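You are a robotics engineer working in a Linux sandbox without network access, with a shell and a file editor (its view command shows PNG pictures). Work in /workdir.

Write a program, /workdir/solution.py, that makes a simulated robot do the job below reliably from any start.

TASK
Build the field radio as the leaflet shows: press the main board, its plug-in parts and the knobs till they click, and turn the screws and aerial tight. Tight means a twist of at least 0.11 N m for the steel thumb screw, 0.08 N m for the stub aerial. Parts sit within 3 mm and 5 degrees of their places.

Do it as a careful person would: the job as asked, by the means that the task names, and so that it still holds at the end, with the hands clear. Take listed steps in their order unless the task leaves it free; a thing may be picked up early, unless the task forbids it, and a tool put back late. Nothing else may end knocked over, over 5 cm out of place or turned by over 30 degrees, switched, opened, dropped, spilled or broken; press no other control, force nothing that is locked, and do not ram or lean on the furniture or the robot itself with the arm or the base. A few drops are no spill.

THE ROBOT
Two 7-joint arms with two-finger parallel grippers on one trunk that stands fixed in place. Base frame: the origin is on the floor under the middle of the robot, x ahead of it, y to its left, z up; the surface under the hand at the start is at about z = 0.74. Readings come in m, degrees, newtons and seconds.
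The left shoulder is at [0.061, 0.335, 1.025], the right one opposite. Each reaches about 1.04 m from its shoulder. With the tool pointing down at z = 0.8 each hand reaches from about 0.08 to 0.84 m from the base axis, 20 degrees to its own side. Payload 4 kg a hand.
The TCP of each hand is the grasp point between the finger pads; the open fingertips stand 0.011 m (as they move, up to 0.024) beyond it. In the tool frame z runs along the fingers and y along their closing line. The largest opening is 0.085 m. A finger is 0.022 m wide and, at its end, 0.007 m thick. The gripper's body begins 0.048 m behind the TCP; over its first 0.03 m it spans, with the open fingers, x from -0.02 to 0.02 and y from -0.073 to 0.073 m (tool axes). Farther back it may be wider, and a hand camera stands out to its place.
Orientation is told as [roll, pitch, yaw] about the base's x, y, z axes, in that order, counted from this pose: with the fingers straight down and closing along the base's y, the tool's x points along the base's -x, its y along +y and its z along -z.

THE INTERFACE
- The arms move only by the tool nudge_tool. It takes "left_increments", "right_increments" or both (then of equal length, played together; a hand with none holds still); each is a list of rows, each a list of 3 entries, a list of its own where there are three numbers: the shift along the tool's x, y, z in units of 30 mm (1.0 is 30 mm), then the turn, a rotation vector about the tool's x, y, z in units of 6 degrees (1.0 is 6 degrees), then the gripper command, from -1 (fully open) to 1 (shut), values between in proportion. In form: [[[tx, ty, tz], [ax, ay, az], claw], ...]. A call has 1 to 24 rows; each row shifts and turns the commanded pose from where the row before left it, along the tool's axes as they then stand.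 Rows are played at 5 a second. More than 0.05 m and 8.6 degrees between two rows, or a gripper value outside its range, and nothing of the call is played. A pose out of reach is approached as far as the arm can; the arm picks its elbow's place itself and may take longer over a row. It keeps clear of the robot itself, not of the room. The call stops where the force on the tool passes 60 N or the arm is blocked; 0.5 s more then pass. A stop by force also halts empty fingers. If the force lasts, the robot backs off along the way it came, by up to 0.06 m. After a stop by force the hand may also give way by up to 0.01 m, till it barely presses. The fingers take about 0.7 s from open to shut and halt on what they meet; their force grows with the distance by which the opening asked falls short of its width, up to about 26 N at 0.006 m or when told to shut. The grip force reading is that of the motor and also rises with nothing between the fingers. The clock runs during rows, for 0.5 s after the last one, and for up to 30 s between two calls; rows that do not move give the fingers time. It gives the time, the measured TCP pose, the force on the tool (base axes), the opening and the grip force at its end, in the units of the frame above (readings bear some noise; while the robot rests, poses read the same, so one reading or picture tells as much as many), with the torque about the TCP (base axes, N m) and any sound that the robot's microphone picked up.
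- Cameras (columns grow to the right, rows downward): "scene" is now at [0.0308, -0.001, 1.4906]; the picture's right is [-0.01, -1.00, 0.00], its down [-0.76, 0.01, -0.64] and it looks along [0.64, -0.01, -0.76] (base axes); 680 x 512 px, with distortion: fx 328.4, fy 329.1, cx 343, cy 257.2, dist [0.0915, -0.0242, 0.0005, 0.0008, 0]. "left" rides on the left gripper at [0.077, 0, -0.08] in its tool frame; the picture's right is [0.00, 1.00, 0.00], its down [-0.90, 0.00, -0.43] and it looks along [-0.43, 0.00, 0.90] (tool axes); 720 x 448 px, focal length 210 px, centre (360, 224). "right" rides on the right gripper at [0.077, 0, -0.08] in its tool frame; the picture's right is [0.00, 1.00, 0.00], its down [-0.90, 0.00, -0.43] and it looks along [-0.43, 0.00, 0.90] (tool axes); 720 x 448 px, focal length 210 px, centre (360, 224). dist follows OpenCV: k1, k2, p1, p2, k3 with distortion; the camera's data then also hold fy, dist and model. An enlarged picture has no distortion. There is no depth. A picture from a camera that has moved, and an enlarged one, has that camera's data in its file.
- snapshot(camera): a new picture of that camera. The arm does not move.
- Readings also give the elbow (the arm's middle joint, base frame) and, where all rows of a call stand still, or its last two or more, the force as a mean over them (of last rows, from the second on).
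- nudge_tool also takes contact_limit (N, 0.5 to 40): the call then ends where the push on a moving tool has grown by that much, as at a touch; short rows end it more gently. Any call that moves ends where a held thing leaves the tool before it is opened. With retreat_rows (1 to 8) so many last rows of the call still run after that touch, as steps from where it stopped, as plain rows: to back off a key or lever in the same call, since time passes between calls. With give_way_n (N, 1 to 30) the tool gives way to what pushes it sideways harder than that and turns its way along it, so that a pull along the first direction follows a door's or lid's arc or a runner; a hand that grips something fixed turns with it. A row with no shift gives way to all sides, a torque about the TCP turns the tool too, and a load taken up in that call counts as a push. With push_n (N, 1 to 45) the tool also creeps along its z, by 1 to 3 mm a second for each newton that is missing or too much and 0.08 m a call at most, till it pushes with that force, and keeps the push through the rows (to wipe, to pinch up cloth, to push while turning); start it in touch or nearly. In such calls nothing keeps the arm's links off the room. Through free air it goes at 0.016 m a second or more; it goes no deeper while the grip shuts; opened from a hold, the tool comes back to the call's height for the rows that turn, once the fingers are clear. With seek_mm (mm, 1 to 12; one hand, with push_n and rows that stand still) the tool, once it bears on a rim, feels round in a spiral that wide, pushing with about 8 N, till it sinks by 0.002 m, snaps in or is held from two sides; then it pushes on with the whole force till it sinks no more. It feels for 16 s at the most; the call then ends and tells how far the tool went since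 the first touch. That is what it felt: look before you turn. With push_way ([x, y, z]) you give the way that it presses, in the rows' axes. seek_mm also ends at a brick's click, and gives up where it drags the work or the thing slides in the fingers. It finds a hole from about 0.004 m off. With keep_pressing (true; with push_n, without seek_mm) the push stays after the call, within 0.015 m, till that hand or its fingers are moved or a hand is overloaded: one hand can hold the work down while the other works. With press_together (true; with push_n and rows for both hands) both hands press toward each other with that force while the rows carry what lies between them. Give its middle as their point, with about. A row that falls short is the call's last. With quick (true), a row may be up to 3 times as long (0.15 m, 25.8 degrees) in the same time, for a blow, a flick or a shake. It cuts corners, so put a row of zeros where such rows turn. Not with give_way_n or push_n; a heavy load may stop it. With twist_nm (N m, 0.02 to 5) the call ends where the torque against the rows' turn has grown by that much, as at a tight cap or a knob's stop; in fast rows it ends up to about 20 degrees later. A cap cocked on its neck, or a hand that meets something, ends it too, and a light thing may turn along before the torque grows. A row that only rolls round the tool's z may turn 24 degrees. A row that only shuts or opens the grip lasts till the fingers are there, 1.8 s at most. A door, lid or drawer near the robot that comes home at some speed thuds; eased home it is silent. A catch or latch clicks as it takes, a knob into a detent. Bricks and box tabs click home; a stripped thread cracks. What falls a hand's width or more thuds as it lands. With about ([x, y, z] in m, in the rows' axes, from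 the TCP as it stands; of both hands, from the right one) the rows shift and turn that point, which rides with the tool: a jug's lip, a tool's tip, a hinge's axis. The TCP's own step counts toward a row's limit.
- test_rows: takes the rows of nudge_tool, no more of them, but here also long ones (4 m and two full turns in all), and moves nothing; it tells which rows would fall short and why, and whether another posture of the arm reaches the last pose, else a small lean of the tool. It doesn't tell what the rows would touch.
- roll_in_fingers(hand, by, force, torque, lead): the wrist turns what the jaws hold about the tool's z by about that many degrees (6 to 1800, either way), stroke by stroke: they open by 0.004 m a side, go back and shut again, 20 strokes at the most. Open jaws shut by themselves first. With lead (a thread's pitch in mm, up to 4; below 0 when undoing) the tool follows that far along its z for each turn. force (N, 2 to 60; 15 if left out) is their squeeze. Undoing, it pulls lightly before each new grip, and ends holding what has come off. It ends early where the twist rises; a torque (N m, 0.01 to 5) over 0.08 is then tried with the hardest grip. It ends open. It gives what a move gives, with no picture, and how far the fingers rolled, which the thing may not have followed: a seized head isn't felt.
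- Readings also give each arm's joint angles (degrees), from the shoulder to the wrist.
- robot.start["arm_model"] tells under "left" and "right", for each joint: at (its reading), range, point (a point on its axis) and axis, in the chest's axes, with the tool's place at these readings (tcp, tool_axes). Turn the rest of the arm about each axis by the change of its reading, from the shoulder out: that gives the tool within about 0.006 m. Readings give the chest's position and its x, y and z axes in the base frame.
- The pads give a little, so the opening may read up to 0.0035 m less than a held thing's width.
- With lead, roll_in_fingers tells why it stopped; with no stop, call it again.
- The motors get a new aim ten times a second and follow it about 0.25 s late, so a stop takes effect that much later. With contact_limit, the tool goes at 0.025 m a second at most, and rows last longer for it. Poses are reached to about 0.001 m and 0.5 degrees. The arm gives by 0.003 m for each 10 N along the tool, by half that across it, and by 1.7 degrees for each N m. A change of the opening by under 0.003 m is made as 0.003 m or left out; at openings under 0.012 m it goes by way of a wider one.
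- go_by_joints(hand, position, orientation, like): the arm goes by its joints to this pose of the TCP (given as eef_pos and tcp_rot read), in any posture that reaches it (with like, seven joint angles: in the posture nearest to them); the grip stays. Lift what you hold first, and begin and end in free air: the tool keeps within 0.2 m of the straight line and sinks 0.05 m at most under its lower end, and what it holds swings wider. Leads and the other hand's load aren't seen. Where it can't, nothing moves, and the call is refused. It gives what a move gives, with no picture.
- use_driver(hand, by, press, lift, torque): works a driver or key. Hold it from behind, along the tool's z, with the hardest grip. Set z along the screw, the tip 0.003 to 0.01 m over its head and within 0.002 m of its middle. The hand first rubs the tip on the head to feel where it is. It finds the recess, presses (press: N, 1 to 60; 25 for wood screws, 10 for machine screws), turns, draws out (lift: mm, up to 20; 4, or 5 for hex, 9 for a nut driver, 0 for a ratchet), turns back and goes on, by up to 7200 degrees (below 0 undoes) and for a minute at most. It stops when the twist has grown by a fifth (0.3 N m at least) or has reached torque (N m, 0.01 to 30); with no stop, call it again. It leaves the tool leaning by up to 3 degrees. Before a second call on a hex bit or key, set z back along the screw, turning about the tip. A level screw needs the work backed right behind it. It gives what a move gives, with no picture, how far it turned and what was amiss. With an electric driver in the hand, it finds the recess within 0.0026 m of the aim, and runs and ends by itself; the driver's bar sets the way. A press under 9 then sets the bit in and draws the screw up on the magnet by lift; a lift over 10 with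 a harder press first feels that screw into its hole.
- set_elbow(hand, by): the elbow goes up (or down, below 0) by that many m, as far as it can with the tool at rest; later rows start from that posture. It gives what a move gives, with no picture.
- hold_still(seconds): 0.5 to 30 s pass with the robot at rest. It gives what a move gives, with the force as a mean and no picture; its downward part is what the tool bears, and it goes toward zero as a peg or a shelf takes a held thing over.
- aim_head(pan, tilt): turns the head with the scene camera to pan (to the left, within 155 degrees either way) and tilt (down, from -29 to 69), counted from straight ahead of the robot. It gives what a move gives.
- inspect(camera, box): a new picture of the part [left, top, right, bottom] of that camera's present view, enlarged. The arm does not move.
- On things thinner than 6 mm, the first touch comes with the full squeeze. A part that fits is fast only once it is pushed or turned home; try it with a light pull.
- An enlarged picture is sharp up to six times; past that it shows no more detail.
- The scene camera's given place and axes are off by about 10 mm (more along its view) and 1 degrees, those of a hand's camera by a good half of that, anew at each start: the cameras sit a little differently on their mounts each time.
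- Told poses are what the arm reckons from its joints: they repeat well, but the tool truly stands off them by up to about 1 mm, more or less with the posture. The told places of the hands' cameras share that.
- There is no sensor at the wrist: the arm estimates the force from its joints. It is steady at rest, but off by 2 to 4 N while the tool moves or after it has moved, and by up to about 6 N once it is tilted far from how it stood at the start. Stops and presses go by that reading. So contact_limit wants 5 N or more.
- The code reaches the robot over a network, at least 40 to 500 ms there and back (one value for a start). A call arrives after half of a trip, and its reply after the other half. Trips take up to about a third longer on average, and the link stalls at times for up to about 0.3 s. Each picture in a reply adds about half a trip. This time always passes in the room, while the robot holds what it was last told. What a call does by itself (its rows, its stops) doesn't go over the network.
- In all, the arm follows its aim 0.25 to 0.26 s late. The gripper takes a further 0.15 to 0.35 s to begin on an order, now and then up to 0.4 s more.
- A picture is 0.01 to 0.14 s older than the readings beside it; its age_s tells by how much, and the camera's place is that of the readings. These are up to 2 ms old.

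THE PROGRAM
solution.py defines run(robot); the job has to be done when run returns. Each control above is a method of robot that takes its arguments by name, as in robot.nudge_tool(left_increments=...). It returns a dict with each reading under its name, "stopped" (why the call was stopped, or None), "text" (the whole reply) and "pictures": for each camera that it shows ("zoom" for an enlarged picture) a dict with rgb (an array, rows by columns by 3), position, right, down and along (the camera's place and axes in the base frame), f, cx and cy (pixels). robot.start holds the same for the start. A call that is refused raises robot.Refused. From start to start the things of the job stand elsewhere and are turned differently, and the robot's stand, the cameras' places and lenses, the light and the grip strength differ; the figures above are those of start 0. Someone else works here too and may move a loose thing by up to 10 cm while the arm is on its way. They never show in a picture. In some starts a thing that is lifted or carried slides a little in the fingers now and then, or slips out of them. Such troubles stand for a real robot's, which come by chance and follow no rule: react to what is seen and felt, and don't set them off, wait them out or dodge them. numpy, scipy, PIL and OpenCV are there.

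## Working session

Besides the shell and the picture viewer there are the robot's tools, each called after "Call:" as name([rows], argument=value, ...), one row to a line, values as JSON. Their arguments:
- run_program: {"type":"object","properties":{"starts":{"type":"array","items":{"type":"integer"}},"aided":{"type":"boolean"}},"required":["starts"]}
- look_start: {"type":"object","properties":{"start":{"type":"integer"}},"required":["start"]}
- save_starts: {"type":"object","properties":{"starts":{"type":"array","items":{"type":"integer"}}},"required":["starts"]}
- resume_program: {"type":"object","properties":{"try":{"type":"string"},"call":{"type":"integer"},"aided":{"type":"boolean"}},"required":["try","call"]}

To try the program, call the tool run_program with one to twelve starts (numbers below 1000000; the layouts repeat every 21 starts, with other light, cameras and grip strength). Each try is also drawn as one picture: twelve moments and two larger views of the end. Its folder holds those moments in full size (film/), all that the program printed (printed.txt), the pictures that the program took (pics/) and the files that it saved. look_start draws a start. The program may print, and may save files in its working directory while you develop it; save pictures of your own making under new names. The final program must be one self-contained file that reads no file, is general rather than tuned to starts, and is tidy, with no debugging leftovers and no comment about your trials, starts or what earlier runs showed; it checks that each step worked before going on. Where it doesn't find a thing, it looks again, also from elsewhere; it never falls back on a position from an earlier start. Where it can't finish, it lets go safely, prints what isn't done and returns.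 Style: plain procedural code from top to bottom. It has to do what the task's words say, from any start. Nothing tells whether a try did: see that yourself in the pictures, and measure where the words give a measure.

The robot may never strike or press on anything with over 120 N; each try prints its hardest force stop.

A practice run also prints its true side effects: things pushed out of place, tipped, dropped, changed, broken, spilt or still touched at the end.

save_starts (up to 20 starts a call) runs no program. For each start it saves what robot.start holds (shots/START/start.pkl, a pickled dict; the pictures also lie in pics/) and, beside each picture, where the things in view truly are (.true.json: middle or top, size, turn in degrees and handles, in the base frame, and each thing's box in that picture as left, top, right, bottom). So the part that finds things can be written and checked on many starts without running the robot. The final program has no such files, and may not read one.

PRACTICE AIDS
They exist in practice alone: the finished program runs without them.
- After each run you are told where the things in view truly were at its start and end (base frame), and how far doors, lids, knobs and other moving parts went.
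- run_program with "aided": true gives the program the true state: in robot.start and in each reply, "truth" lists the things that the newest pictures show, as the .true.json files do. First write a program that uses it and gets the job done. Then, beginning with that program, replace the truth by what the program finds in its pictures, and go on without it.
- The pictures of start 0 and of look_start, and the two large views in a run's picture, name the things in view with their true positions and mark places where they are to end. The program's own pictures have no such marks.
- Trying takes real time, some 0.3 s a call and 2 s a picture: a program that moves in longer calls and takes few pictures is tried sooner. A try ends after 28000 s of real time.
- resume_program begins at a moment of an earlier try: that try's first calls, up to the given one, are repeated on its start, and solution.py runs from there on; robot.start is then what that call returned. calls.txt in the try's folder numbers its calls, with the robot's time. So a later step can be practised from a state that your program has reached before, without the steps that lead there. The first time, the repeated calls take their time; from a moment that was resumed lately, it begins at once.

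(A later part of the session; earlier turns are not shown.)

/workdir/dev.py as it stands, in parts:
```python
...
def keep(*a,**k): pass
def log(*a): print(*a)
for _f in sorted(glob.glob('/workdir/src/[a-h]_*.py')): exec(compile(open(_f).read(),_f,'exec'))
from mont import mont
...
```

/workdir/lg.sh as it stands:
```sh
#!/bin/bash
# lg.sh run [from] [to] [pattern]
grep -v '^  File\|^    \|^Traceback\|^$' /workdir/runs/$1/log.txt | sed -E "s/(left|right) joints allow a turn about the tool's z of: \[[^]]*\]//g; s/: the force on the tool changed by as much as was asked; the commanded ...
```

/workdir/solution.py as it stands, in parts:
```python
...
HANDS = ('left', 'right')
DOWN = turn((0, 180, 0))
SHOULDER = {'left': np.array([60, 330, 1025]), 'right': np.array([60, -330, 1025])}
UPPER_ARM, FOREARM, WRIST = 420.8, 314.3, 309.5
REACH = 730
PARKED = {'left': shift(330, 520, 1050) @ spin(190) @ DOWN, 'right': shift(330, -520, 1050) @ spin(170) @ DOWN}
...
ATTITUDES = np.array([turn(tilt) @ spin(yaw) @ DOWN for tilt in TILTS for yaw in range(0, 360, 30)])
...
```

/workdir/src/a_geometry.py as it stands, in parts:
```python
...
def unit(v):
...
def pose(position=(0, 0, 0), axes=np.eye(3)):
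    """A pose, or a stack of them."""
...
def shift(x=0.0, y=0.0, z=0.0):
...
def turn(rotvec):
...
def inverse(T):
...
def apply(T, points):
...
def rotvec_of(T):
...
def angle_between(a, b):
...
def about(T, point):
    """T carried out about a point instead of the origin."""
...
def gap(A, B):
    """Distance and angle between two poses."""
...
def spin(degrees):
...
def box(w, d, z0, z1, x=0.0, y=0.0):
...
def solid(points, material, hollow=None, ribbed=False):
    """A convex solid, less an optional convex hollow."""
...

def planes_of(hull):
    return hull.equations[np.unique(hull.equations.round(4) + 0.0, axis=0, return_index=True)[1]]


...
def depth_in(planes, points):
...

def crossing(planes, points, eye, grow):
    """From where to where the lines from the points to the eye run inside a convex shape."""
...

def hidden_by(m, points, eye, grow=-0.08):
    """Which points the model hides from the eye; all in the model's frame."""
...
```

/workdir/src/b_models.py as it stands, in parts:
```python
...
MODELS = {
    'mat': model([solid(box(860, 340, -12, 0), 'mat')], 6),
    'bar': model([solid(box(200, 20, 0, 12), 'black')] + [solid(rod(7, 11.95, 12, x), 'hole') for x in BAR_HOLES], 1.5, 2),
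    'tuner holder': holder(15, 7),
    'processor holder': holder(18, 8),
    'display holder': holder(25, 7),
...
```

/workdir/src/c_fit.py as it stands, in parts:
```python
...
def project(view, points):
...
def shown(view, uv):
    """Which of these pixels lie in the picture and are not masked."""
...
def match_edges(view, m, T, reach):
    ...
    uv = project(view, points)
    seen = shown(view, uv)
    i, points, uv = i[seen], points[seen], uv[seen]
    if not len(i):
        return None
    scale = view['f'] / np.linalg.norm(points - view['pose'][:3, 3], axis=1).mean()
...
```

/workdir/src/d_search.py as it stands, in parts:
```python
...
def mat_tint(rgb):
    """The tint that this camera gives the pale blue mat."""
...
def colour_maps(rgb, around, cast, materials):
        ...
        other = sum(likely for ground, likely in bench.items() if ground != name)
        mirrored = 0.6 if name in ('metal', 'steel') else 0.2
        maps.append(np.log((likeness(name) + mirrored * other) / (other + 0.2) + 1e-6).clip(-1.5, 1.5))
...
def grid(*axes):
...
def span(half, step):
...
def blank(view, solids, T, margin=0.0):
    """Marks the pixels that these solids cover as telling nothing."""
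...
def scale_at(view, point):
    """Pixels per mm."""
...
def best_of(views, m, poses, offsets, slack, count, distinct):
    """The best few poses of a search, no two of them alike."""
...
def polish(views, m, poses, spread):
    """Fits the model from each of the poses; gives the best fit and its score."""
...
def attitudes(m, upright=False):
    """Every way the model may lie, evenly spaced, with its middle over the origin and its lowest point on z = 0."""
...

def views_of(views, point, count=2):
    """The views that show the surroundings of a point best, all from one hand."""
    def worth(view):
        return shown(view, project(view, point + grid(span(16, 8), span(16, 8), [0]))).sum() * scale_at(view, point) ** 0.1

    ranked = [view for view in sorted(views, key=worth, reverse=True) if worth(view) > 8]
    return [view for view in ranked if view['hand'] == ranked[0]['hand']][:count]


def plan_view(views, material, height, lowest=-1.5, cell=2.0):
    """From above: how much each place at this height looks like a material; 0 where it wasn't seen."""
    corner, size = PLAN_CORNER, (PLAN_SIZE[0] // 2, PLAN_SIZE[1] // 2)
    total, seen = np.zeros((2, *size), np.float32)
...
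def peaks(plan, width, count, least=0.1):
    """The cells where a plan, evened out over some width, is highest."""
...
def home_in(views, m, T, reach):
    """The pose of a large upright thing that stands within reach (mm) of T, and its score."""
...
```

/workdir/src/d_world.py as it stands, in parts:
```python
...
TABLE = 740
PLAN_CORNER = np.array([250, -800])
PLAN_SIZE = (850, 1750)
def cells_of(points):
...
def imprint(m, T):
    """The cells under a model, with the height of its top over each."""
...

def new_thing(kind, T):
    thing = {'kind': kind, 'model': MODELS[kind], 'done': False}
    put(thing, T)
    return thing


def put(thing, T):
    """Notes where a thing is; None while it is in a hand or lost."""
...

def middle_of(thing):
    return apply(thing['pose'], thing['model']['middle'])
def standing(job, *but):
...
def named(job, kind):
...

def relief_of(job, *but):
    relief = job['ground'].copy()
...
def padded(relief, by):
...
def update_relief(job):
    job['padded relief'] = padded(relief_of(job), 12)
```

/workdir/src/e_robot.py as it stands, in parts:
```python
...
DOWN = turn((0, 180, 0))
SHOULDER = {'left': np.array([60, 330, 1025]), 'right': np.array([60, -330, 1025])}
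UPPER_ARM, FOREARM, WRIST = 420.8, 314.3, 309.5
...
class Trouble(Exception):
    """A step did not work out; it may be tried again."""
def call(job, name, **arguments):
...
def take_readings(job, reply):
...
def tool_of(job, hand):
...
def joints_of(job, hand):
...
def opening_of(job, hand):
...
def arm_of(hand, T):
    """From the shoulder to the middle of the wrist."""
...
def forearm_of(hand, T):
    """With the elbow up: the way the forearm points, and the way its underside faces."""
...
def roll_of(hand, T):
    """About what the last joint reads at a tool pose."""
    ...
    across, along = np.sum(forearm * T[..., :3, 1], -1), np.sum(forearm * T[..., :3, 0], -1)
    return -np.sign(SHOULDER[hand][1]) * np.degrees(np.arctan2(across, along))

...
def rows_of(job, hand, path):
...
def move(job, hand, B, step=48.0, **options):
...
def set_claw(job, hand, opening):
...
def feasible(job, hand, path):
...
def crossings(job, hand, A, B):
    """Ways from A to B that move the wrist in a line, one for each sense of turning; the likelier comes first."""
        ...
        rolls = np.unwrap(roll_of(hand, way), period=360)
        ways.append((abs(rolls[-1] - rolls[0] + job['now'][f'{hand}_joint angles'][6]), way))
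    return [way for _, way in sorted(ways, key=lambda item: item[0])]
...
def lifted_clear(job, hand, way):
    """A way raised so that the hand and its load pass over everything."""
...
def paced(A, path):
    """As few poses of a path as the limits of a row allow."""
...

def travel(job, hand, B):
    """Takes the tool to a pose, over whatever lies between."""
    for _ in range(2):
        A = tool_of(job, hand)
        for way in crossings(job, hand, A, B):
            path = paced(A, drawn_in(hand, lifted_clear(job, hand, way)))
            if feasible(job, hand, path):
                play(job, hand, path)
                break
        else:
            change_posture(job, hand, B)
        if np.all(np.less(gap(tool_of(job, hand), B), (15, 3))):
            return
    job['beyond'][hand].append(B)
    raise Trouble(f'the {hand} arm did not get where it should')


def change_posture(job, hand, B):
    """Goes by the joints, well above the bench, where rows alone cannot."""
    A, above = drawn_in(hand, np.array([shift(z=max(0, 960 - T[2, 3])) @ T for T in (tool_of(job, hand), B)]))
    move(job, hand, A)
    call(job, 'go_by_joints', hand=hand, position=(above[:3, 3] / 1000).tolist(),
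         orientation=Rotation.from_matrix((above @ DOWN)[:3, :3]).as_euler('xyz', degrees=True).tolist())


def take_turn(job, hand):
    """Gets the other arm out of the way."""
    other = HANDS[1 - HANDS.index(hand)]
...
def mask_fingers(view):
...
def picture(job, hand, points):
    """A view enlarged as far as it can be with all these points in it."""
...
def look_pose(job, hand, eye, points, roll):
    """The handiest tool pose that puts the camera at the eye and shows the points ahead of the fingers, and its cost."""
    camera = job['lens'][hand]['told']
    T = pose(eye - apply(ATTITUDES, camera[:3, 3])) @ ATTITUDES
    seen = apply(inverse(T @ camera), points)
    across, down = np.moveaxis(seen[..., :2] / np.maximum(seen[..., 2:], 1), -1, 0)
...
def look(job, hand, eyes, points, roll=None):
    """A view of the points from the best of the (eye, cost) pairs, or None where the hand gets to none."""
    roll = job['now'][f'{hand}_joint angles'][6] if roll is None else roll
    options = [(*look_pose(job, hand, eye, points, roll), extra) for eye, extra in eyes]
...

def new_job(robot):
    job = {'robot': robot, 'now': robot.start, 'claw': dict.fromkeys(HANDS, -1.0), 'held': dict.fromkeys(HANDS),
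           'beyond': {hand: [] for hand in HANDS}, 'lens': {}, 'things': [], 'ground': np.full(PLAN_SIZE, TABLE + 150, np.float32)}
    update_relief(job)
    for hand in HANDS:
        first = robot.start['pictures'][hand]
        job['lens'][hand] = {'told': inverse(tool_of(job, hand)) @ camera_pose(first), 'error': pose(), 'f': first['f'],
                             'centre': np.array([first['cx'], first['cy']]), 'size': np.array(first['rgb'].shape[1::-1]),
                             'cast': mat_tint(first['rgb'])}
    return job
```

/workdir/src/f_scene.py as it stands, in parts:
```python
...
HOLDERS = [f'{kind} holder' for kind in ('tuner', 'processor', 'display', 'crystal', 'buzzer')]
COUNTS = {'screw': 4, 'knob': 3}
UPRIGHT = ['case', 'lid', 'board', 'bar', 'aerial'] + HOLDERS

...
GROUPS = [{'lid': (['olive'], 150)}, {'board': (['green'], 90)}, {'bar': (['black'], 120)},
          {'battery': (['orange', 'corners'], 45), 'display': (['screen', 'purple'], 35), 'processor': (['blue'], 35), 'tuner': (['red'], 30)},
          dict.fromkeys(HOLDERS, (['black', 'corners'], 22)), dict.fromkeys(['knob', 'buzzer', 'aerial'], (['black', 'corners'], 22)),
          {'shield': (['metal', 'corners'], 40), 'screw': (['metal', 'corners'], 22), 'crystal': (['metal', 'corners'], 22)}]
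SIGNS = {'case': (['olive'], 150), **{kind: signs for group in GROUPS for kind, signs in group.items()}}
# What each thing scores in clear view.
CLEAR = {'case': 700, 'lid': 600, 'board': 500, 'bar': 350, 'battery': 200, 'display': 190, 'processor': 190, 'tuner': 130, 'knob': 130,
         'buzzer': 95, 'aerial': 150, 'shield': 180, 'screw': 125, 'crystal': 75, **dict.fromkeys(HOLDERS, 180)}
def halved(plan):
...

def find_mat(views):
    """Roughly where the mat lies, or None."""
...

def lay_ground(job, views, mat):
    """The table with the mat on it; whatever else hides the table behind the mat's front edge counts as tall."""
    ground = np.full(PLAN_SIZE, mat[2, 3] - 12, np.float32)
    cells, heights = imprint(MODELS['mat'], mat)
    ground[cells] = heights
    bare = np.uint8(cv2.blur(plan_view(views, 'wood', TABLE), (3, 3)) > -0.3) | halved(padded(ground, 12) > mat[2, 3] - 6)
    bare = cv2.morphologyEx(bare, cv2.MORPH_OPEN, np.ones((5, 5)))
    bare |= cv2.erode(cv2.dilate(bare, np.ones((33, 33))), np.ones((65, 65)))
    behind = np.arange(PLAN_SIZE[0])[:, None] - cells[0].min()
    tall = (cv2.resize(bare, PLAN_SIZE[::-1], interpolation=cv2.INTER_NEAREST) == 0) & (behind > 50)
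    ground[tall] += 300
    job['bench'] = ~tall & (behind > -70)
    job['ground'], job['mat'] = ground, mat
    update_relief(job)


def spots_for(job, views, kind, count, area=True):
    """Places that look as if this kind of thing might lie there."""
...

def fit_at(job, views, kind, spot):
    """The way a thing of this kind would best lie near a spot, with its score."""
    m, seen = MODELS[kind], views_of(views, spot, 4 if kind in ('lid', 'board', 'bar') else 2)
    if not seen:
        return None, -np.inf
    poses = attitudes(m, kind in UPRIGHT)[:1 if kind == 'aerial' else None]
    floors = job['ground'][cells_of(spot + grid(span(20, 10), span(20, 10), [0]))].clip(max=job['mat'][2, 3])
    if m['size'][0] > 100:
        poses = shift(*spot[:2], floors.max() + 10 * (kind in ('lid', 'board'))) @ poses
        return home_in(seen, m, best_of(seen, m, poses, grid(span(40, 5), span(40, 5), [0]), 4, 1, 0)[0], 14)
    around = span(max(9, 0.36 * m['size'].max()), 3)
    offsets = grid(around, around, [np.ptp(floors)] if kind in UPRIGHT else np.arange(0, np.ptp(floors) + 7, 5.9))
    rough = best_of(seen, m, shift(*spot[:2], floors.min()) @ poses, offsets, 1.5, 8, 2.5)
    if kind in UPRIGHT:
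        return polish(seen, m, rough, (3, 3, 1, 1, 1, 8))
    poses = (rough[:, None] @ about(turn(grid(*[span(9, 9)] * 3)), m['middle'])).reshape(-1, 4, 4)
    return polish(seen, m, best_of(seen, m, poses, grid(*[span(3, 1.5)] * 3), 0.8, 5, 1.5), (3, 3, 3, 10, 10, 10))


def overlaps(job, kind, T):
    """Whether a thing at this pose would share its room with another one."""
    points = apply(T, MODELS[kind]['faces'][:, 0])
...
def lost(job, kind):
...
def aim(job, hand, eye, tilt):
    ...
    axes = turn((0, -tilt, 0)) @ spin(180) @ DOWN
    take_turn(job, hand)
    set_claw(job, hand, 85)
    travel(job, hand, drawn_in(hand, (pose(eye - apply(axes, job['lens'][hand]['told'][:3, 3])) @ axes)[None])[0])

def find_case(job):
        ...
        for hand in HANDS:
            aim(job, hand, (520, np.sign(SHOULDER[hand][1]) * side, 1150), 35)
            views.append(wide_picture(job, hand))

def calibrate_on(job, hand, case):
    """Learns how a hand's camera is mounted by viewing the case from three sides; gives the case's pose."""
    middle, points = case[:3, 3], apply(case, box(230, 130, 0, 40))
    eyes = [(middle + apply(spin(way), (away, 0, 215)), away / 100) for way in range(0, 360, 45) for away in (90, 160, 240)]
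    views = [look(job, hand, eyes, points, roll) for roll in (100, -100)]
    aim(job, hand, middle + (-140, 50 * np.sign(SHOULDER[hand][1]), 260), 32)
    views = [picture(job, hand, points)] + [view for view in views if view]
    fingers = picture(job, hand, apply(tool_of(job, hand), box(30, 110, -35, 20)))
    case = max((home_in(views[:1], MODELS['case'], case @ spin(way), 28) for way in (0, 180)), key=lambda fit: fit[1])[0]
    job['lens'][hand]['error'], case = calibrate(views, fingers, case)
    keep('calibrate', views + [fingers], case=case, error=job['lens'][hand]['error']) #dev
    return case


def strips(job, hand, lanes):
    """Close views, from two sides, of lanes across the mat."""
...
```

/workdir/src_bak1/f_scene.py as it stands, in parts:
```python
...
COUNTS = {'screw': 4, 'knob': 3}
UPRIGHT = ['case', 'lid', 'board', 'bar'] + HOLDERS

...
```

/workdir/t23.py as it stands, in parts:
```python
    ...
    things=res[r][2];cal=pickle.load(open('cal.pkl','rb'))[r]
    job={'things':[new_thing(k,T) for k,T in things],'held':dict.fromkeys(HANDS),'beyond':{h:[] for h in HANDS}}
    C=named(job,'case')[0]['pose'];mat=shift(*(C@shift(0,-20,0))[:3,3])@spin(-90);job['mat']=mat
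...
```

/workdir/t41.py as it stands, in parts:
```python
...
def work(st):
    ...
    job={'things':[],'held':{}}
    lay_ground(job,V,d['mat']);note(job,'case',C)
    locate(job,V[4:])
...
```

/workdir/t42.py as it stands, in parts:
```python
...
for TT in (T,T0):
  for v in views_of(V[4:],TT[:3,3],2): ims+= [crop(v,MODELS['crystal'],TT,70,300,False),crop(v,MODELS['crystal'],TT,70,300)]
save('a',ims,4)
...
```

View /workdir/v/a.png

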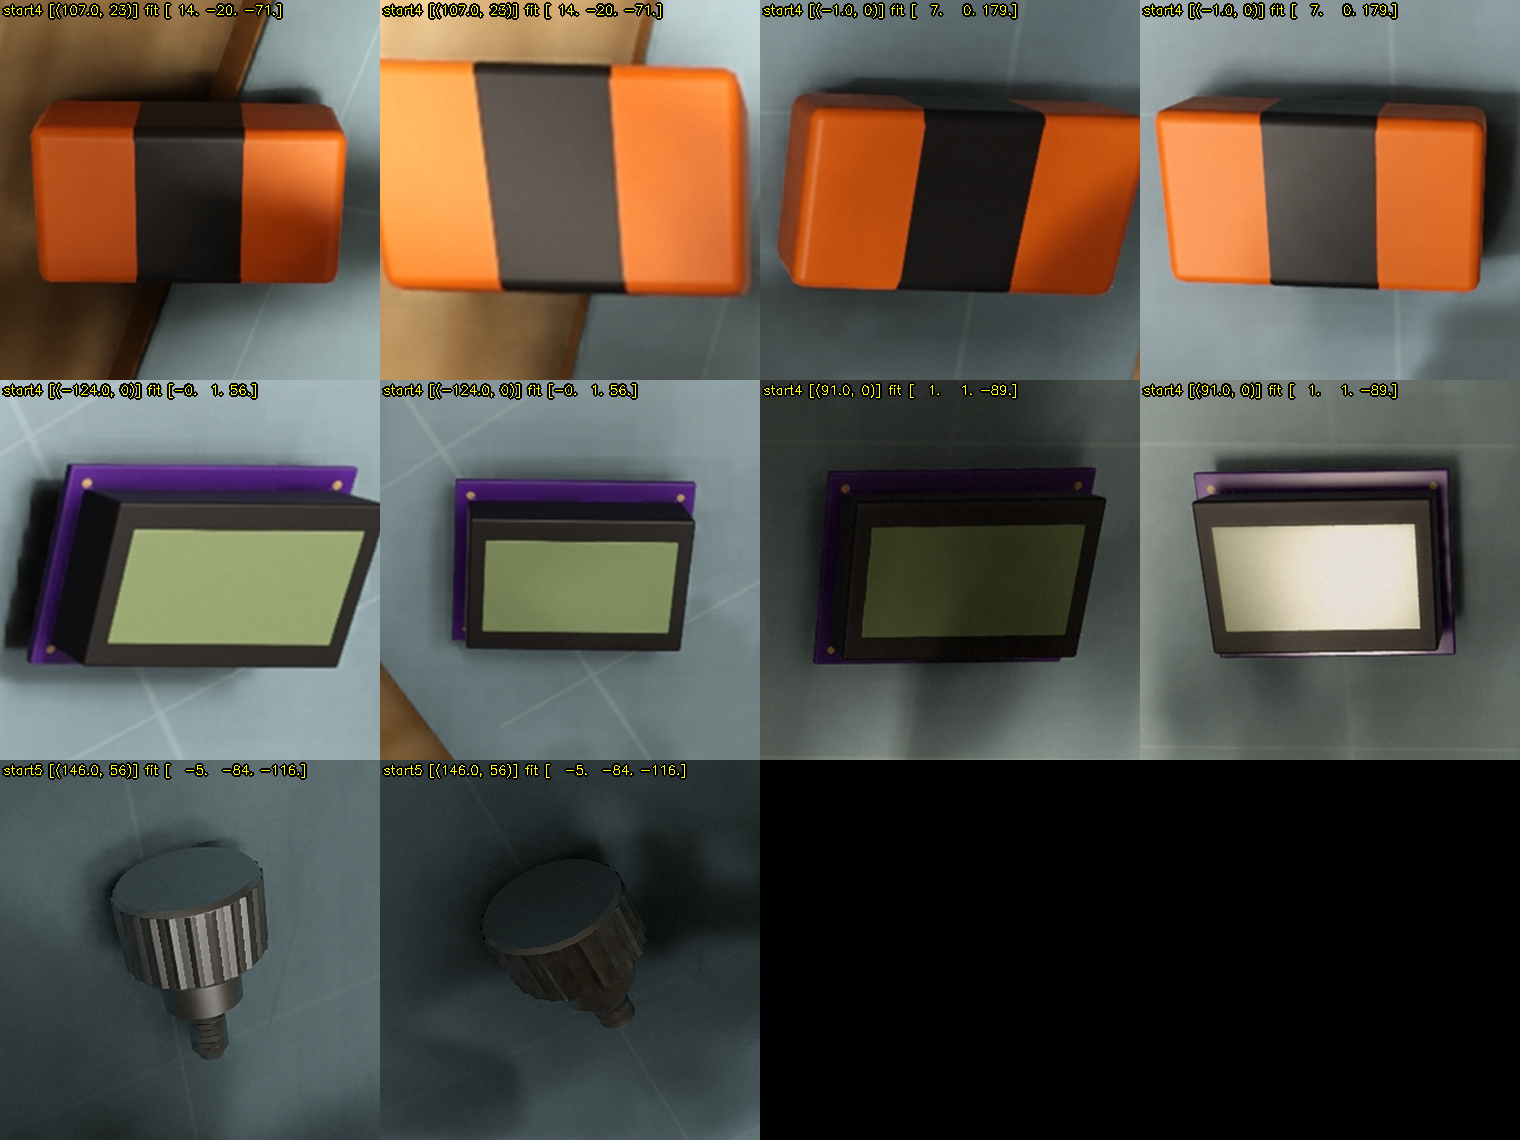

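```bash
cd /workdir && export OMP_NUM_THREADS=1 OPENBLAS_NUM_THREADS=1 && W=200 ./lg.sh 012_start9 0 9999 'home|SHORT|roll_in|TRUTH|push_n' | cut -c1-210| head -90; n=$(grep -n roll_in runs/012_start9/calls.txt | head -1); echo $n; grep -A32 -m2 "roll_in_fingers" runs/012_start9/texts.txt | grep -v '^left\|^chest\|^truth\|^head' | cut -c1-250 | head -60
```

```text
[96 154s] home [712.94 27.4 831.72] lean 9.20 base [703.11 19.61 753.01]
[97 154s] TRUTH [(radio lid, [704, 18, 819], -90, 1)]
[98 156s] SHORT 2.57
[99 159s] {push_n: 10} z 834.3 F [ 1.6 2.2 -0.7] w 12.8 | 
[99 159s] SHORT -0.62
[100 161s] {push_n: 18} z 831.1 F [1.3 2.8 7.5] w 13.1 | 
[100 161s] SHORT -0.72
[101 163s] {push_n: 26} z 831.0 F [-1.8 4.5 15.4] w 13.1 | 
[101 163s] SHORT -0.72
[102 166s] {push_n: 34} z 831.0 F [-5.5 6.4 23.7] w 13.1 | 
[102 166s] SHORT -8.02
[106 170s] TRUTH [(radio lid, [706, 19, 802], -90, 0)]
[160 237s] home [655.43 -79.55 819.24] lean 6.17 base [704.88 17.63 784.62]
[161 237s] TRUTH [(steel thumb screw, [739, -295, 764], 6, 103)]
[162 239s] SHORT 8.66
[163 241s] {push_n: 5} z 827.9 F [-1.7 2. 2.5] w 19.6 | 
[163 241s] SHORT 8.56
[164 241s] TRUTH [(steel thumb screw, [739, -295, 764], 2, 103)]
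[165 303s] roll_in_fingers {hand: right, by: 1080, torque: 0.15, lead: 1.0} z 827.8 F [-1.9 1.4 6. ] w 19.6 | fingers rolled: 840.0 strokes: 6
[165 303s] SHORT 8.06
[166 303s] TRUTH [(steel thumb screw, [739, -296, 764], -24, 103)]
[167 364s] roll_in_fingers {hand: right, by: 1080, torque: 0.15, lead: 1.0} z 827.3 F [-1.9 2. -1. ] w 29.5 | fingers rolled: 750.0 strokes: 5
[167 364s] SHORT 5.76
[168 364s] TRUTH [(steel thumb screw, [739, -296, 764], -24, 103)]
[169 429s] roll_in_fingers {hand: right, by: 1080, torque: 0.15, lead: 1.0} z 825.0 F [-0.9 0.8 1.3] w 29.5 | fingers rolled: 605.0 strokes: 6 stopped: the twist at the wrist rose to the torque asked 
[169 429s] SHORT 5.06
[170 429s] TRUTH [(steel thumb screw, [739, -296, 764], -24, 103)]
[174 432s] TRUTH [(steel thumb screw, [739, -296, 764], -24, 103)]
[236 511s] home [666.46 27.06 818.23] lean 0.21 base [703.83 18.53 785.03]
[237 511s] TRUTH [(black radio knob, [565, -47, 761], -81, 0)]
[238 513s] SHORT 9.27
[239 515s] {push_n: 10} z 827.5 F [-2. 1. -2.1] w 21.6 | 
[239 515s] SHORT 9.57
[240 518s] {push_n: 18} z 827.8 F [-6.1 -3.3 9.8] w 21.6 | 
[240 518s] SHORT 2.07
[241 520s] {push_n: 26} z 820.3 F [-6.2 -1.4 10.2] w 21.6 | heard: snap
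[241 520s] SHORT -0.42
[242 522s] {push_n: 34} z 817.8 F [-12. -6.6 25.9] w 21.6 | 
[242 522s] SHORT -3.12
[246 526s] TRUTH [(black radio knob, [565, -47, 761], -81, 0)]
[272 554s] home [710.06 -63.59 846.72] lean 22.26 base [705.25 19.61 785.62]
[273 554s] TRUTH [(stub aerial, [638, -116, 799], -73, 0)]
[274 556s] SHORT 0.07
[275 558s] {push_n: 5} z 846.8 F [0.2 0.4 1. ] w 0.0 | 
[275 558s] SHORT -14.32
[276 558s] TRUTH [(stub aerial, [638, -116, 799], -73, 0)]
[277 561s] roll_in_fingers {hand: right, by: 1080, torque: 0.15, lead: 1.0} z 832.4 F [0.8 0. 1.3] w 0.0 | fingers rolled: 0.0 strokes: 0 stopped: the jaws are shut, and hold nothing
[277 561s] SHORT -14.12
[278 561s] TRUTH [(stub aerial, [638, -116, 799], -73, 0)]
[279 564s] roll_in_fingers {hand: right, by: 1080, torque: 0.15, lead: 1.0} z 832.6 F [ 0.8 -0.1 1.2] w 0.0 | fingers rolled: 0.0 strokes: 0 stopped: the jaws are shut, and hold nothing
[279 564s] SHORT -14.12
[280 564s] TRUTH [(stub aerial, [638, -116, 799], -73, 0)]
[281 566s] roll_in_fingers {hand: right, by: 1080, torque: 0.15, lead: 1.0} z 832.6 F [ 0.7 -0.3 1.2] w 0.0 | fingers rolled: 0.0 strokes: 0 stopped: the jaws are shut, and hold nothing
[281 566s] SHORT -14.12
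[282 566s] TRUTH [(stub aerial, [638, -116, 799], -73, 0)]
[286 569s] TRUTH [(stub aerial, [638, -116, 799], -73, 0)]
165:165 303.1 s roll_in_fingers
165 roll_in_fingers {'hand': 'right', 'by': 1080, 'torque': 0.15, 'lead': 1.0} time: 303.1
right_eef_pos: [0.6555, -0.0772, 0.8273]
right_tcp_rot: [-3.2, 5.0, 64.7]
right_contact_force: [-1.9, 2.0, -1.0]
right_mean force: [-1.38, 1.77, -0.69]
right_wrist_torque: [-0.25, -0.28, -0.17]
right_gripper_width: 0.0295
right_grasp_force: 0.0
right_joint angles: [32.6, 59.4, 18.8, 51.3, -10.9, 72.6, -134.2]
right_elbow: [0.3688, -0.139, 1.2372]
fingers rolled: 840.0
strokes: 6
166 snapshot {'camera': 'right'} taken
167 roll_in_fingers {'hand': 'right', 'by': 1080, 'torque': 0.15, 'lead': 1.0} time: 363.7
right_eef_pos: [0.6562, -0.0776, 0.825]
right_tcp_rot: [-4.6, 3.2, 35.1]
right_contact_force: [-0.9, 0.8, 1.3]
right_mean force: [-1.77, 0.77, 0.52]
right_wrist_torque: [-0.09, -0.07, -0.12]
right_gripper_width: 0.0295
right_grasp_force: 0.0
right_joint angles: [36.1, 61.3, 30.3, 50.5, -21.8, 75.0, -158.5]
right_elbow: [0.3631, -0.1169, 1.2241]
fingers rolled: 750.0
strokes: 5
168 snapshot {'camera': 'right'} taken
169 roll_in_fingers {'hand': 'right', 'by': 1080, 'torque': 0.15, 'lead': 1.0} time: 428.9
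```

```bash
cd /workdir && export OMP_NUM_THREADS=1 OPENBLAS_NUM_THREADS=1 && cat > ed.py <<'E'
class F:
    def __init__(s,name): s.p='/workdir/src/'+name+'.py'; s.t=open(s.p).read()
    def __enter__(s): return s
    def __exit__(s,*e):
        if e[0] is None: open(s.p,'w').write(s.t)
    def rep(s,a,b):
        assert s.t.count(a)==1,(s.t.count(a),a)
        s.t=s.t.replace(a,b)
    def cut(s,a,b,new):
        """replace from the start of a up to the start of b (None: the end)"""
        assert s.t.count(a)==1,(s.t.count(a),a)
        i=s.t.index(a);j=len(s.t) if b is None else s.t.index(b,i+1)
        s.t=s.t[:i]+new+s.t[j:]
    def fn(s,name,new):
        """replace a whole top-level function"""
        import re
        m=re.search(r'^def '+name+r'\(.*?(?=\n\n\n|\Z)',s.t,re.S|re.M);assert m,name
        tail='\n' if m.end()==len(s.t) else ''
        s.t=s.t[:m.start()]+new.strip('\n')+tail+s.t[m.end():] if new else s.t[:m.start()]+s.t[m.end():].lstrip('\n')
E
python - <<'E'
from ed import F
with F('a_geometry') as f:
    f.rep('''def planes_of(hull):''','''def carried(s, T):
    """A solid moved to a pose."""
    return solid(apply(T, s['hull'].points), s['material'], s['hollow'] and apply(T, s['hollow'].points), s['ribbed'])


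def planes_of(hull):''')
    f.rep('''def crossing(planes''','''def inside(m, points, grow):
    """Which points lie in a model's solids."""
    return np.any([(depth_in(outer, points) > -grow) & (inner is None or depth_in(inner, points) < grow)
                   for outer, inner, _, _ in m['shapes']], 0)


def crossing(planes''')
with F('c_fit') as f:
    f.rep('''    seen = shown(view, uv)
''','''    seen = shown(view, uv)
    for screen, place in view.get('screens', ()):
        seen[seen] = ~hidden_by(screen, apply(inverse(place), points[seen]), apply(inverse(place), view['pose'][:3, 3]))
''')
with F('d_search') as f:
    f.rep('mirrored = 0.6 if','mirrored = 0.8 if')
    f.fn('views_of','''
def views_of(views, point, count=2):
    """The views that show the surroundings of a point best, each from a place of its own."""
    def worth(view):
        return shown(view, project(view, point + grid(span(16, 8), span(16, 8), [0]))).sum() * scale_at(view, point) ** 0.1

    chosen = []
    for view in sorted(views, key=worth, reverse=True):
        if worth(view) > 8 and all(gap(view['pose'], other['pose'])[0] > 5 for other in chosen):
            chosen.append(view)
    return chosen[:count]
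''')
with F('d_world') as f:
    f.fn('new_thing','''
def new_thing(kind, T):
    thing = {'kind': kind, 'model': MODELS[kind], 'seat': None, 'fast': False, 'sure': False, 'last seen': None}
    put(thing, T)
    return thing
''')
    f.rep('''def middle_of(thing):''','''def lose(thing, point):
    """Notes that a thing is no longer where it was, but may be near a point."""
    put(thing, None)
    thing.update({'last seen': point, 'seat': None, 'fast': False, 'sure': False})


def middle_of(thing):''')
    f.rep('''def relief_of(job, *but):''','''def fitted(job):
    return [thing for thing in job['things'] if thing['seat'] is not None]


def loose(job):
    return [thing for thing in job['things'] if thing['seat'] is None]


def relief_of(job, *but):''')
    f.rep("job['padded relief'] = padded(relief_of(job), 12)","job['padded relief'] = padded(np.maximum(relief_of(job), job['ground'] + 12), 12)")
with F('e_robot') as f:
    f.fn('play','''
def check_hold(job, hand):
    if job['held'][hand] and ('left the tool' in str(job['now']['stopped']) or opening_of(job, hand) < 3):
        (thing, held), job['held'][hand] = job['held'][hand], None
        lose(thing, apply(tool_of(job, hand) @ held, thing['model']['middle']))
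        raise Trouble(f"the {thing['kind']} slipped out of the fingers")


def play(job, hand, path, **options):
    rows = rows_of(job, hand, path)
    for i in range(0, len(rows), 24):
        reply = call(job, 'nudge_tool', **{f'{hand}_increments': rows[i:i + 24]}, **options)
        check_hold(job, hand)
        if reply['stopped']:
            break
    return reply
''')
    f.fn('drawn_in','''
def drawn_in(hand, T):
    """Poses moved toward the shoulder where they are out of reach."""
    arm = arm_of(hand, T)
    excess = np.linalg.norm(arm[..., :2], axis=-1) - np.sqrt(REACH ** 2 - arm[..., 2] ** 2)
    return pose(-unit(arm * (1, 1, 0)) * excess.clip(0)[..., None]) @ T
''')
    f.rep("job['now'][f'{hand}_joint angles'][6]), way","joints_of(job, hand)[6]), way")
    f.rep("roll = job['now'][f'{hand}_joint angles'][6] if","roll = joints_of(job, hand)[6] if")
    f.fn('travel','''
def travel(job, hand, B):
    """Takes the tool to a pose, over whatever lies between."""
    B = drawn_in(hand, B)
    for _ in range(3):
        A = tool_of(job, hand)
        for way in crossings(job, hand, A, B) * (joints_of(job, hand)[5] > 0):
            path = paced(A, drawn_in(hand, lifted_clear(job, hand, way)))
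            if len(path) < 4 or feasible(job, hand, path):
                play(job, hand, path)
                break
        else:
            change_posture(job, hand, B)
        if np.all(np.less(gap(tool_of(job, hand), B), (15, 3))):
            return raise_elbow(job, hand)
    job['beyond'][hand].append(B)
    raise Trouble(f'the {hand} arm did not get where it should')


def raise_elbow(job, hand):
    T = tool_of(job, hand)
    sag = (apply(T, -WRIST * Z) - FOREARM * forearm_of(hand, T)[0])[2] - 1000 * job['now'][f'{hand}_elbow'][2]
    if sag > 30:
        call(job, 'set_elbow', hand=hand, by=float(sag - 10) / 1000)
        check_hold(job, hand)
''')
    f.fn('change_posture','''
def change_posture(job, hand, B):
    """Goes by the joints, well above the bench, where rows alone cannot."""
    A, above = drawn_in(hand, np.array([shift(z=max(0, 960 - T[2, 3])) @ T for T in (tool_of(job, hand), B)]))
    move(job, hand, A)
    call(job, 'go_by_joints', hand=hand, position=(above[:3, 3] / 1000).tolist(),
         orientation=Rotation.from_matrix((above @ DOWN)[:3, :3]).as_euler('xyz', degrees=True).tolist(),
         like=[*job['robot'].start[f'{hand}_joint angles'][:6], float(roll_of(hand, above))])
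    check_hold(job, hand)
''')
    f.fn('take_turn','''
def park(job, hand):
    if np.linalg.norm(tool_of(job, hand)[:3, 3] - PARKED[hand]) > 30:
        poses = pose(PARKED[hand]) @ spin(np.arange(0, 360, 10)) @ DOWN
        travel(job, hand, poses[np.abs(roll_of(hand, poses) - np.clip(joints_of(job, hand)[6], -90, 90)).argmin()])


def take_turn(job, hand):
    """Gets the other arm out of the way."""
    park(job, HANDS[1 - HANDS.index(hand)])
''')
    f.fn('new_job','''
def new_job(robot):
    job = {'robot': robot, 'tool': {}, 'claw': dict.fromkeys(HANDS, -1.0), 'held': dict.fromkeys(HANDS), 'lens': {},
           'beyond': {hand: [] for hand in HANDS}, 'things': [], 'mistaken': [], 'searches': 0,
           'ground': np.full(PLAN_SIZE, TABLE + 140, np.float32)}
    take_readings(job, robot.start)
    update_relief(job)
    for hand in HANDS:
        first = robot.start['pictures'][hand]
        job['lens'][hand] = {'error': pose(), 'offsets': [], 'f': first['f'], 'centre': np.array([first['cx'], first['cy']]),
                             'size': np.array(first['rgb'].shape[1::-1]), 'cast': mat_tint(first['rgb'])}
    return job
''')
    f.rep('''    camera = job['lens'][hand]['told']
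    T = pose(eye - apply(ATTITUDES, camera[:3, 3])) @ ATTITUDES
    seen = apply(inverse(T @ camera), points)''','''    T = pose(eye - apply(ATTITUDES, MOUNT[:3, 3])) @ ATTITUDES
    seen = apply(inverse(T @ MOUNT), points)''')
with F('f_scene') as f:
    f.rep("'board': 500,","'board': 330,")
    f.fn('lay_ground','''
def lay_ground(job, views, mat):
    """The table with the mat on it; wherever else the table isn't seen behind the mat's front edge, something tall is assumed."""
    ground = np.full(PLAN_SIZE, mat[2, 3] - 12, np.float32)
    cells, heights = imprint(MODELS['mat'], mat)
    ground[cells] = heights
    wood = cv2.morphologyEx(np.uint8(cv2.blur(plan_view(views, 'wood', TABLE), (3, 3)) > 0.02), cv2.MORPH_OPEN, np.ones((4, 4)))
    table = cv2.morphologyEx(wood | halved(padded(ground, 12) > mat[2, 3] - 6), cv2.MORPH_CLOSE, np.ones((3, 31)))
    table |= cv2.erode(cv2.dilate(table, np.ones((33, 33))), np.ones((65, 65)))
    job['bench'] = doubled(table) > 0
    job['bare mat'] = doubled(cv2.medianBlur(np.uint8(plan_view(views, 'mat', mat[2, 3]) > 0.2), 5)) > 0
    ground[~job['bench'] & (np.arange(PLAN_SIZE[0])[:, None] > cells[0].min() + 50)] += 300
    job['ground'], job['mat'] = ground, mat
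    update_relief(job)
''')
    f.rep('''def find_mat(views):''','''def doubled(plan):
    return cv2.resize(plan, PLAN_SIZE[::-1], interpolation=cv2.INTER_NEAREST)


def find_mat(views):''')
    f.fn('spots_for','''
def spots_for(job, views, kind, count, on_radio=False):
    """Places on the bench, or on the radio, that look as if this kind of thing might lie there."""
    materials, width = SIGNS[kind]
    level = job['mat'][2, 3] + (20 if kind in ('case', 'lid', 'board') else 8)
    area = job['bench'] & (padded(relief_of(job) - job['ground'], 1) < 1)
    if on_radio:
        radio = relief_of(job, *loose(job))
        area = padded(radio - job['ground'], 15) > 1
        level = np.median(radio[area]) + 8
    plan = np.mean([plan_view(views, name, level, 0) for name in materials], 0) * halved(area)
    return [np.r_[PLAN_CORNER + 2 * cell, level] for cell in peaks(plan, width / 2, count, 0.08)]
''')
    f.fn('fit_at','''
def fit_at(job, views, kind, spot):
    """The way a thing of this kind would best lie near a spot, with its score."""
    m, seen = MODELS[kind], views_of(views, spot, 4 if kind in ('lid', 'board', 'bar') else 2)
    if len(seen) < min(2, len(views)):
        return None, -np.inf
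    poses = attitudes(m, kind in UPRIGHT)
    floors = relief_of(job, *loose(job))[cells_of(spot + grid(span(20, 5), span(20, 5), [0]))]
    floors = np.r_[floors[floors < TABLE + 100], [TABLE] * bool(floors.max() >= TABLE + 100)]
    if m['size'][0] > 100:
        poses = shift(*spot[:2], min(floors.max(), job['mat'][2, 3]) + 10 * (kind in ('lid', 'board'))) @ poses
        return home_in(seen, m, best_of(seen, m, poses, grid(span(40, 5), span(40, 5), [0]), 4, 1, 0)[0], 14)
    around = span(max(9, 0.36 * m['size'].max()), 3)
    levels = 6 * np.unique(np.round(np.r_[floors - floors.min(), 6] / 6))
    if kind in UPRIGHT:
        rough = best_of(seen, m, shift(*spot[:2], job['mat'][2, 3]) @ poses, grid(around, around, [0]), 1.5, 8, 2.5)
        return polish(seen, m, rough, (3, 3, 1, 1, 1, 8))
    rough = best_of(seen, m, shift(*spot[:2], floors.min()) @ poses, grid(around, around, levels), 1.5, 8, 2.5)
    poses = (rough[:, None] @ about(turn(grid(*[span(9, 9)] * 3)), m['middle'])).reshape(-1, 4, 4)
    return polish(seen, m, best_of(seen, m, poses, grid(*[span(3, 1.5)] * 3), 0.8, 5, 1.5), (3, 3, 3, 10, 10, 10))
''')
    f.rep("UPRIGHT = ['case', 'lid', 'board', 'bar', 'aerial'] + HOLDERS","UPRIGHT = ['case', 'lid', 'board', 'bar'] + HOLDERS")
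    f.fn('overlaps','''
def unlikely(job, kind, T):
    """Whether a thing at this pose would share its room with another one, or was looked for there in vain."""
    m = MODELS[kind]
    points, middle = apply(T, m['faces'][:, 0]), apply(T, m['middle'])
    for thing in standing(job):
        other, local = thing['model'], apply(inverse(thing['pose']), points)
        if np.linalg.norm(middle_of(thing) - middle) < np.linalg.norm(other['size'] + m['size']) / 2:
            large = other['size'].max() > 100
            if np.mean(inside(other, local, 0.3) if large else depth_in(planes_of(ConvexHull(other['corners'])), local) > -0.5) > 0.2:
                return True
    return any(kind == other and np.linalg.norm(middle - place) < 10 for other, place in job['mistaken'])
''')
    f.fn('locate','''
def locate(job, views, on_radio=False):
    """Finds in the views those things whose places aren't known."""
    for view in views:
        mask_fingers(view)
        for thing in standing(job, *fitted(job) * on_radio):
            blank(view, thing['model']['solids'], thing['pose'])
    fits = {}
    for least, spare in ((0.6, 4), (0.3, 8)):
        for group in GROUPS:
            kinds = [kind for kind in group if missing(job, kind) and not (on_radio and kind not in SEATS)]
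            found = []
            for kind in kinds:
                alike = sum(missing(job, other) for other in kinds if SIGNS[other] == SIGNS[kind])
                for spot in spots_for(job, views, kind, alike + alike // 2 + spare * (1 + on_radio), on_radio):
                    if (kind, *spot) not in fits:
                        fits[kind, *spot] = fit_at(job, views, kind, spot)
                    found.append((*fits[kind, *spot], kind))
            for T, score, kind in sorted(found, key=lambda item: -item[1] / CLEAR[item[2]]):
                if score > least * CLEAR[kind] and missing(job, kind) and not unlikely(job, kind, T):
                    note(job, kind, T)
                    log('located', kind, round(score), apply(T, MODELS[kind]['middle']).round(), round(float(angle_between(T[:3, 2], Z)))) #dev
                    for view in views:
                        blank(view, MODELS[kind]['solids'], T)
            job['dbg'] = job.get('dbg', []) + found #dev
    update_relief(job)
''')
    f.fn('aim','''
def aim(job, hand, eye, tilt, yaw=180):
    """Puts the camera at the eye, with the fingers turned by a yaw and pointing ahead by some tilt."""
    axes = turn((0, -tilt, 0)) @ spin(yaw) @ DOWN
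    take_turn(job, hand)
    set_claw(job, hand, 85)
    travel(job, hand, pose(eye - apply(axes, MOUNT[:3, 3])) @ axes)
''')
    f.fn('calibrate_on','''
def calibrate_on(job, hand, case):
    """Learns how a hand's camera is mounted by viewing the case from three sides; gives the case's pose."""
    middle, points = case[:3, 3], apply(case, box(230, 130, 0, 40))
    eyes = [(middle + apply(spin(way), (away, 0, 215)), away / 100) for way in range(0, 360, 45) for away in (90, 160, 240)]
    before = look(job, hand, eyes, points, 100)
    aim(job, hand, middle + (-90, 50 * SIDE[hand], 260), 20)
    front, fingers = picture(job, hand, points), picture(job, hand, apply(tool_of(job, hand), box(30, 110, -35, 20)))
    views = [view for view in (front, before, look(job, hand, eyes, points, -100)) if view]
    case = max((home_in([front], MODELS['case'], case @ spin(way), 28) for way in (0, 180)), key=lambda fit: fit[1])[0]
    job['lens'][hand]['error'], case = calibrate(views, fingers, case)
    keep('calibrate', views + [fingers], case=case, error=job['lens'][hand]['error']) #dev
    return case
''')
    f.rep("np.sign(SHOULDER[hand][1]) * side","SIDE[hand] * side")
    f.cut('def strips(',None,'''def strips(job, hand, middle=0.0, width=1000.0):
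    """Close views, from two sides, of that part of a band across the bench which lies on the hand's side."""
    x, y, z = job['mat'][:3, 3]
    views = []
    for ahead, tilt, stagger, order in ((-150, 0, 0.5, 1), (65, 15, 0, -1)):
        lanes = y + 185 * (np.arange(-3, 4) + (stagger + 0.3 * job['searches']) % 1)
        lanes = lanes[(np.abs(lanes - y - middle) < width / 2) & ((lanes > 0) == (hand == 'left'))]
        for lane in sorted(lanes, key=lambda lane: order * abs(lane)):
            aim(job, hand, (x + ahead, lane + 40 * SIDE[hand], z + 285), tilt, -90 * SIDE[hand])
            views += [picture(job, hand, (x, lane, z) + box(250, 205, 0, 0, half)) for half in (-105, 115)]
    return views


def survey(job):
    wide, rough = find_case(job)
    case = note(job, 'case', rough)
    job['ground'] = np.maximum(job['ground'], TABLE + 90)
    update_relief(job)
    views = []
    for hand in HANDS:
        put(case, calibrate_on(job, hand, case['pose']))
        wide = [remounted(view, job['lens'][view['hand']]['error']) for view in wide] + [wide_picture(job, hand)]
        views += strips(job, hand)
    level = case['pose'][2, 3]
    mat = home_in(wide[-2:], MODELS['mat'], pose((*job['mat'][:2, 3], level), job['mat'][:3, :3]), 14)[0]
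    lay_ground(job, wide + views, shift(*mat[:2, 3], level) @ spin(rotvec_of(mat)[2]))
    case['seat'], job['radio'] = pose(), case['model']
    locate(job, views)
    keep('survey', wide + views, mat=job['mat'], case=case['pose']) #dev


def search(job, kind):
    """Looks for a missing thing: round where it was last seen, then all over the bench."""
    last = [thing['last seen'] for thing in lost(job, kind) if thing['last seen'] is not None]
    case = named(job, 'case')[0]['pose'][:3, 3]
    for point in last[:1] + [None]:
        job['searches'] += 1
        band = (0, 1150) if point is None else (point[1] - job['mat'][1, 3], 400)
        views = [view for hand in HANDS for view in strips(job, hand, *band)]
        keep('search', views, kind=kind, state=state_of(job)) #dev
        count = missing(job, kind)
        locate(job, views)
        if missing(job, kind) == count and (point is None or abs(point[1] - case[1]) < 200):
            locate(job, views, on_radio=True)
        if missing(job, kind) < count:
            return
    raise Trouble(f'the {kind} is not to be seen')
''')
with F('e_robot') as f:
    f.rep("SHOULDER = {","SIDE = {'left': 1, 'right': -1}\nSHOULDER = {")
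    f.rep("-np.sign(SHOULDER[hand][1]) * np.degrees","-SIDE[hand] * np.degrees")
E
python -c "import sys; print(sys.version)"; cat t23.py
```

```text
3.13.15 (main, Aug  5 2026, 12:25:43) [GCC 15.3.0]
from dev import *
import time,sys,dev
res=pickle.load(open('loc.pkl','rb'))
dev.log=lambda *a: LOG.append(a)
for r in [RUNS[int(i)] for i in sys.argv[1:]] or RUNS:
    things=res[r][2];cal=pickle.load(open('cal.pkl','rb'))[r]
    job={'things':[new_thing(k,T) for k,T in things],'held':dict.fromkeys(HANDS),'beyond':{h:[] for h in HANDS}}
    C=named(job,'case')[0]['pose'];mat=shift(*(C@shift(0,-20,0))[:3,3])@spin(-90);job['mat']=mat
    g=np.full(PLAN_SIZE,mat[2,3]-12,np.float32);c,h=imprint(MODELS['mat'],mat);g[c]=h;job['ground']=g
    out=[]
    for kind,(base,seats) in SEATS.items():
        seats=list(seats)
        for th in named(job,kind):
            B=named(job,base)[0]['pose'];S=np.concatenate([twins_of(th['model'],B@s) for s in seats]);LOG=[];t0=time.time()
            try:
                p=plan_for(job,th,S);rt=LOG[-1][3]
                out.append(f"{kind}:{p['cost']:.1f}"+''.join(f"{'/' if i%2==0 else '>'}{x[0][0] if i%2==0 else ''}{x[2]}" for i,x in enumerate(rt))+f"({time.time()-t0:.0f}s)")
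                i=np.argmin([np.linalg.norm((B@s)[:3,3]-rt[-1][1]) for s in seats])
            except Trouble as e: out.append(f"{kind}:FAIL({time.time()-t0:.0f}s)@{middle_of(th).round()}");i=0
            put(th,B@seats.pop(i))
    print(r,' '.join(out),flush=True)
```

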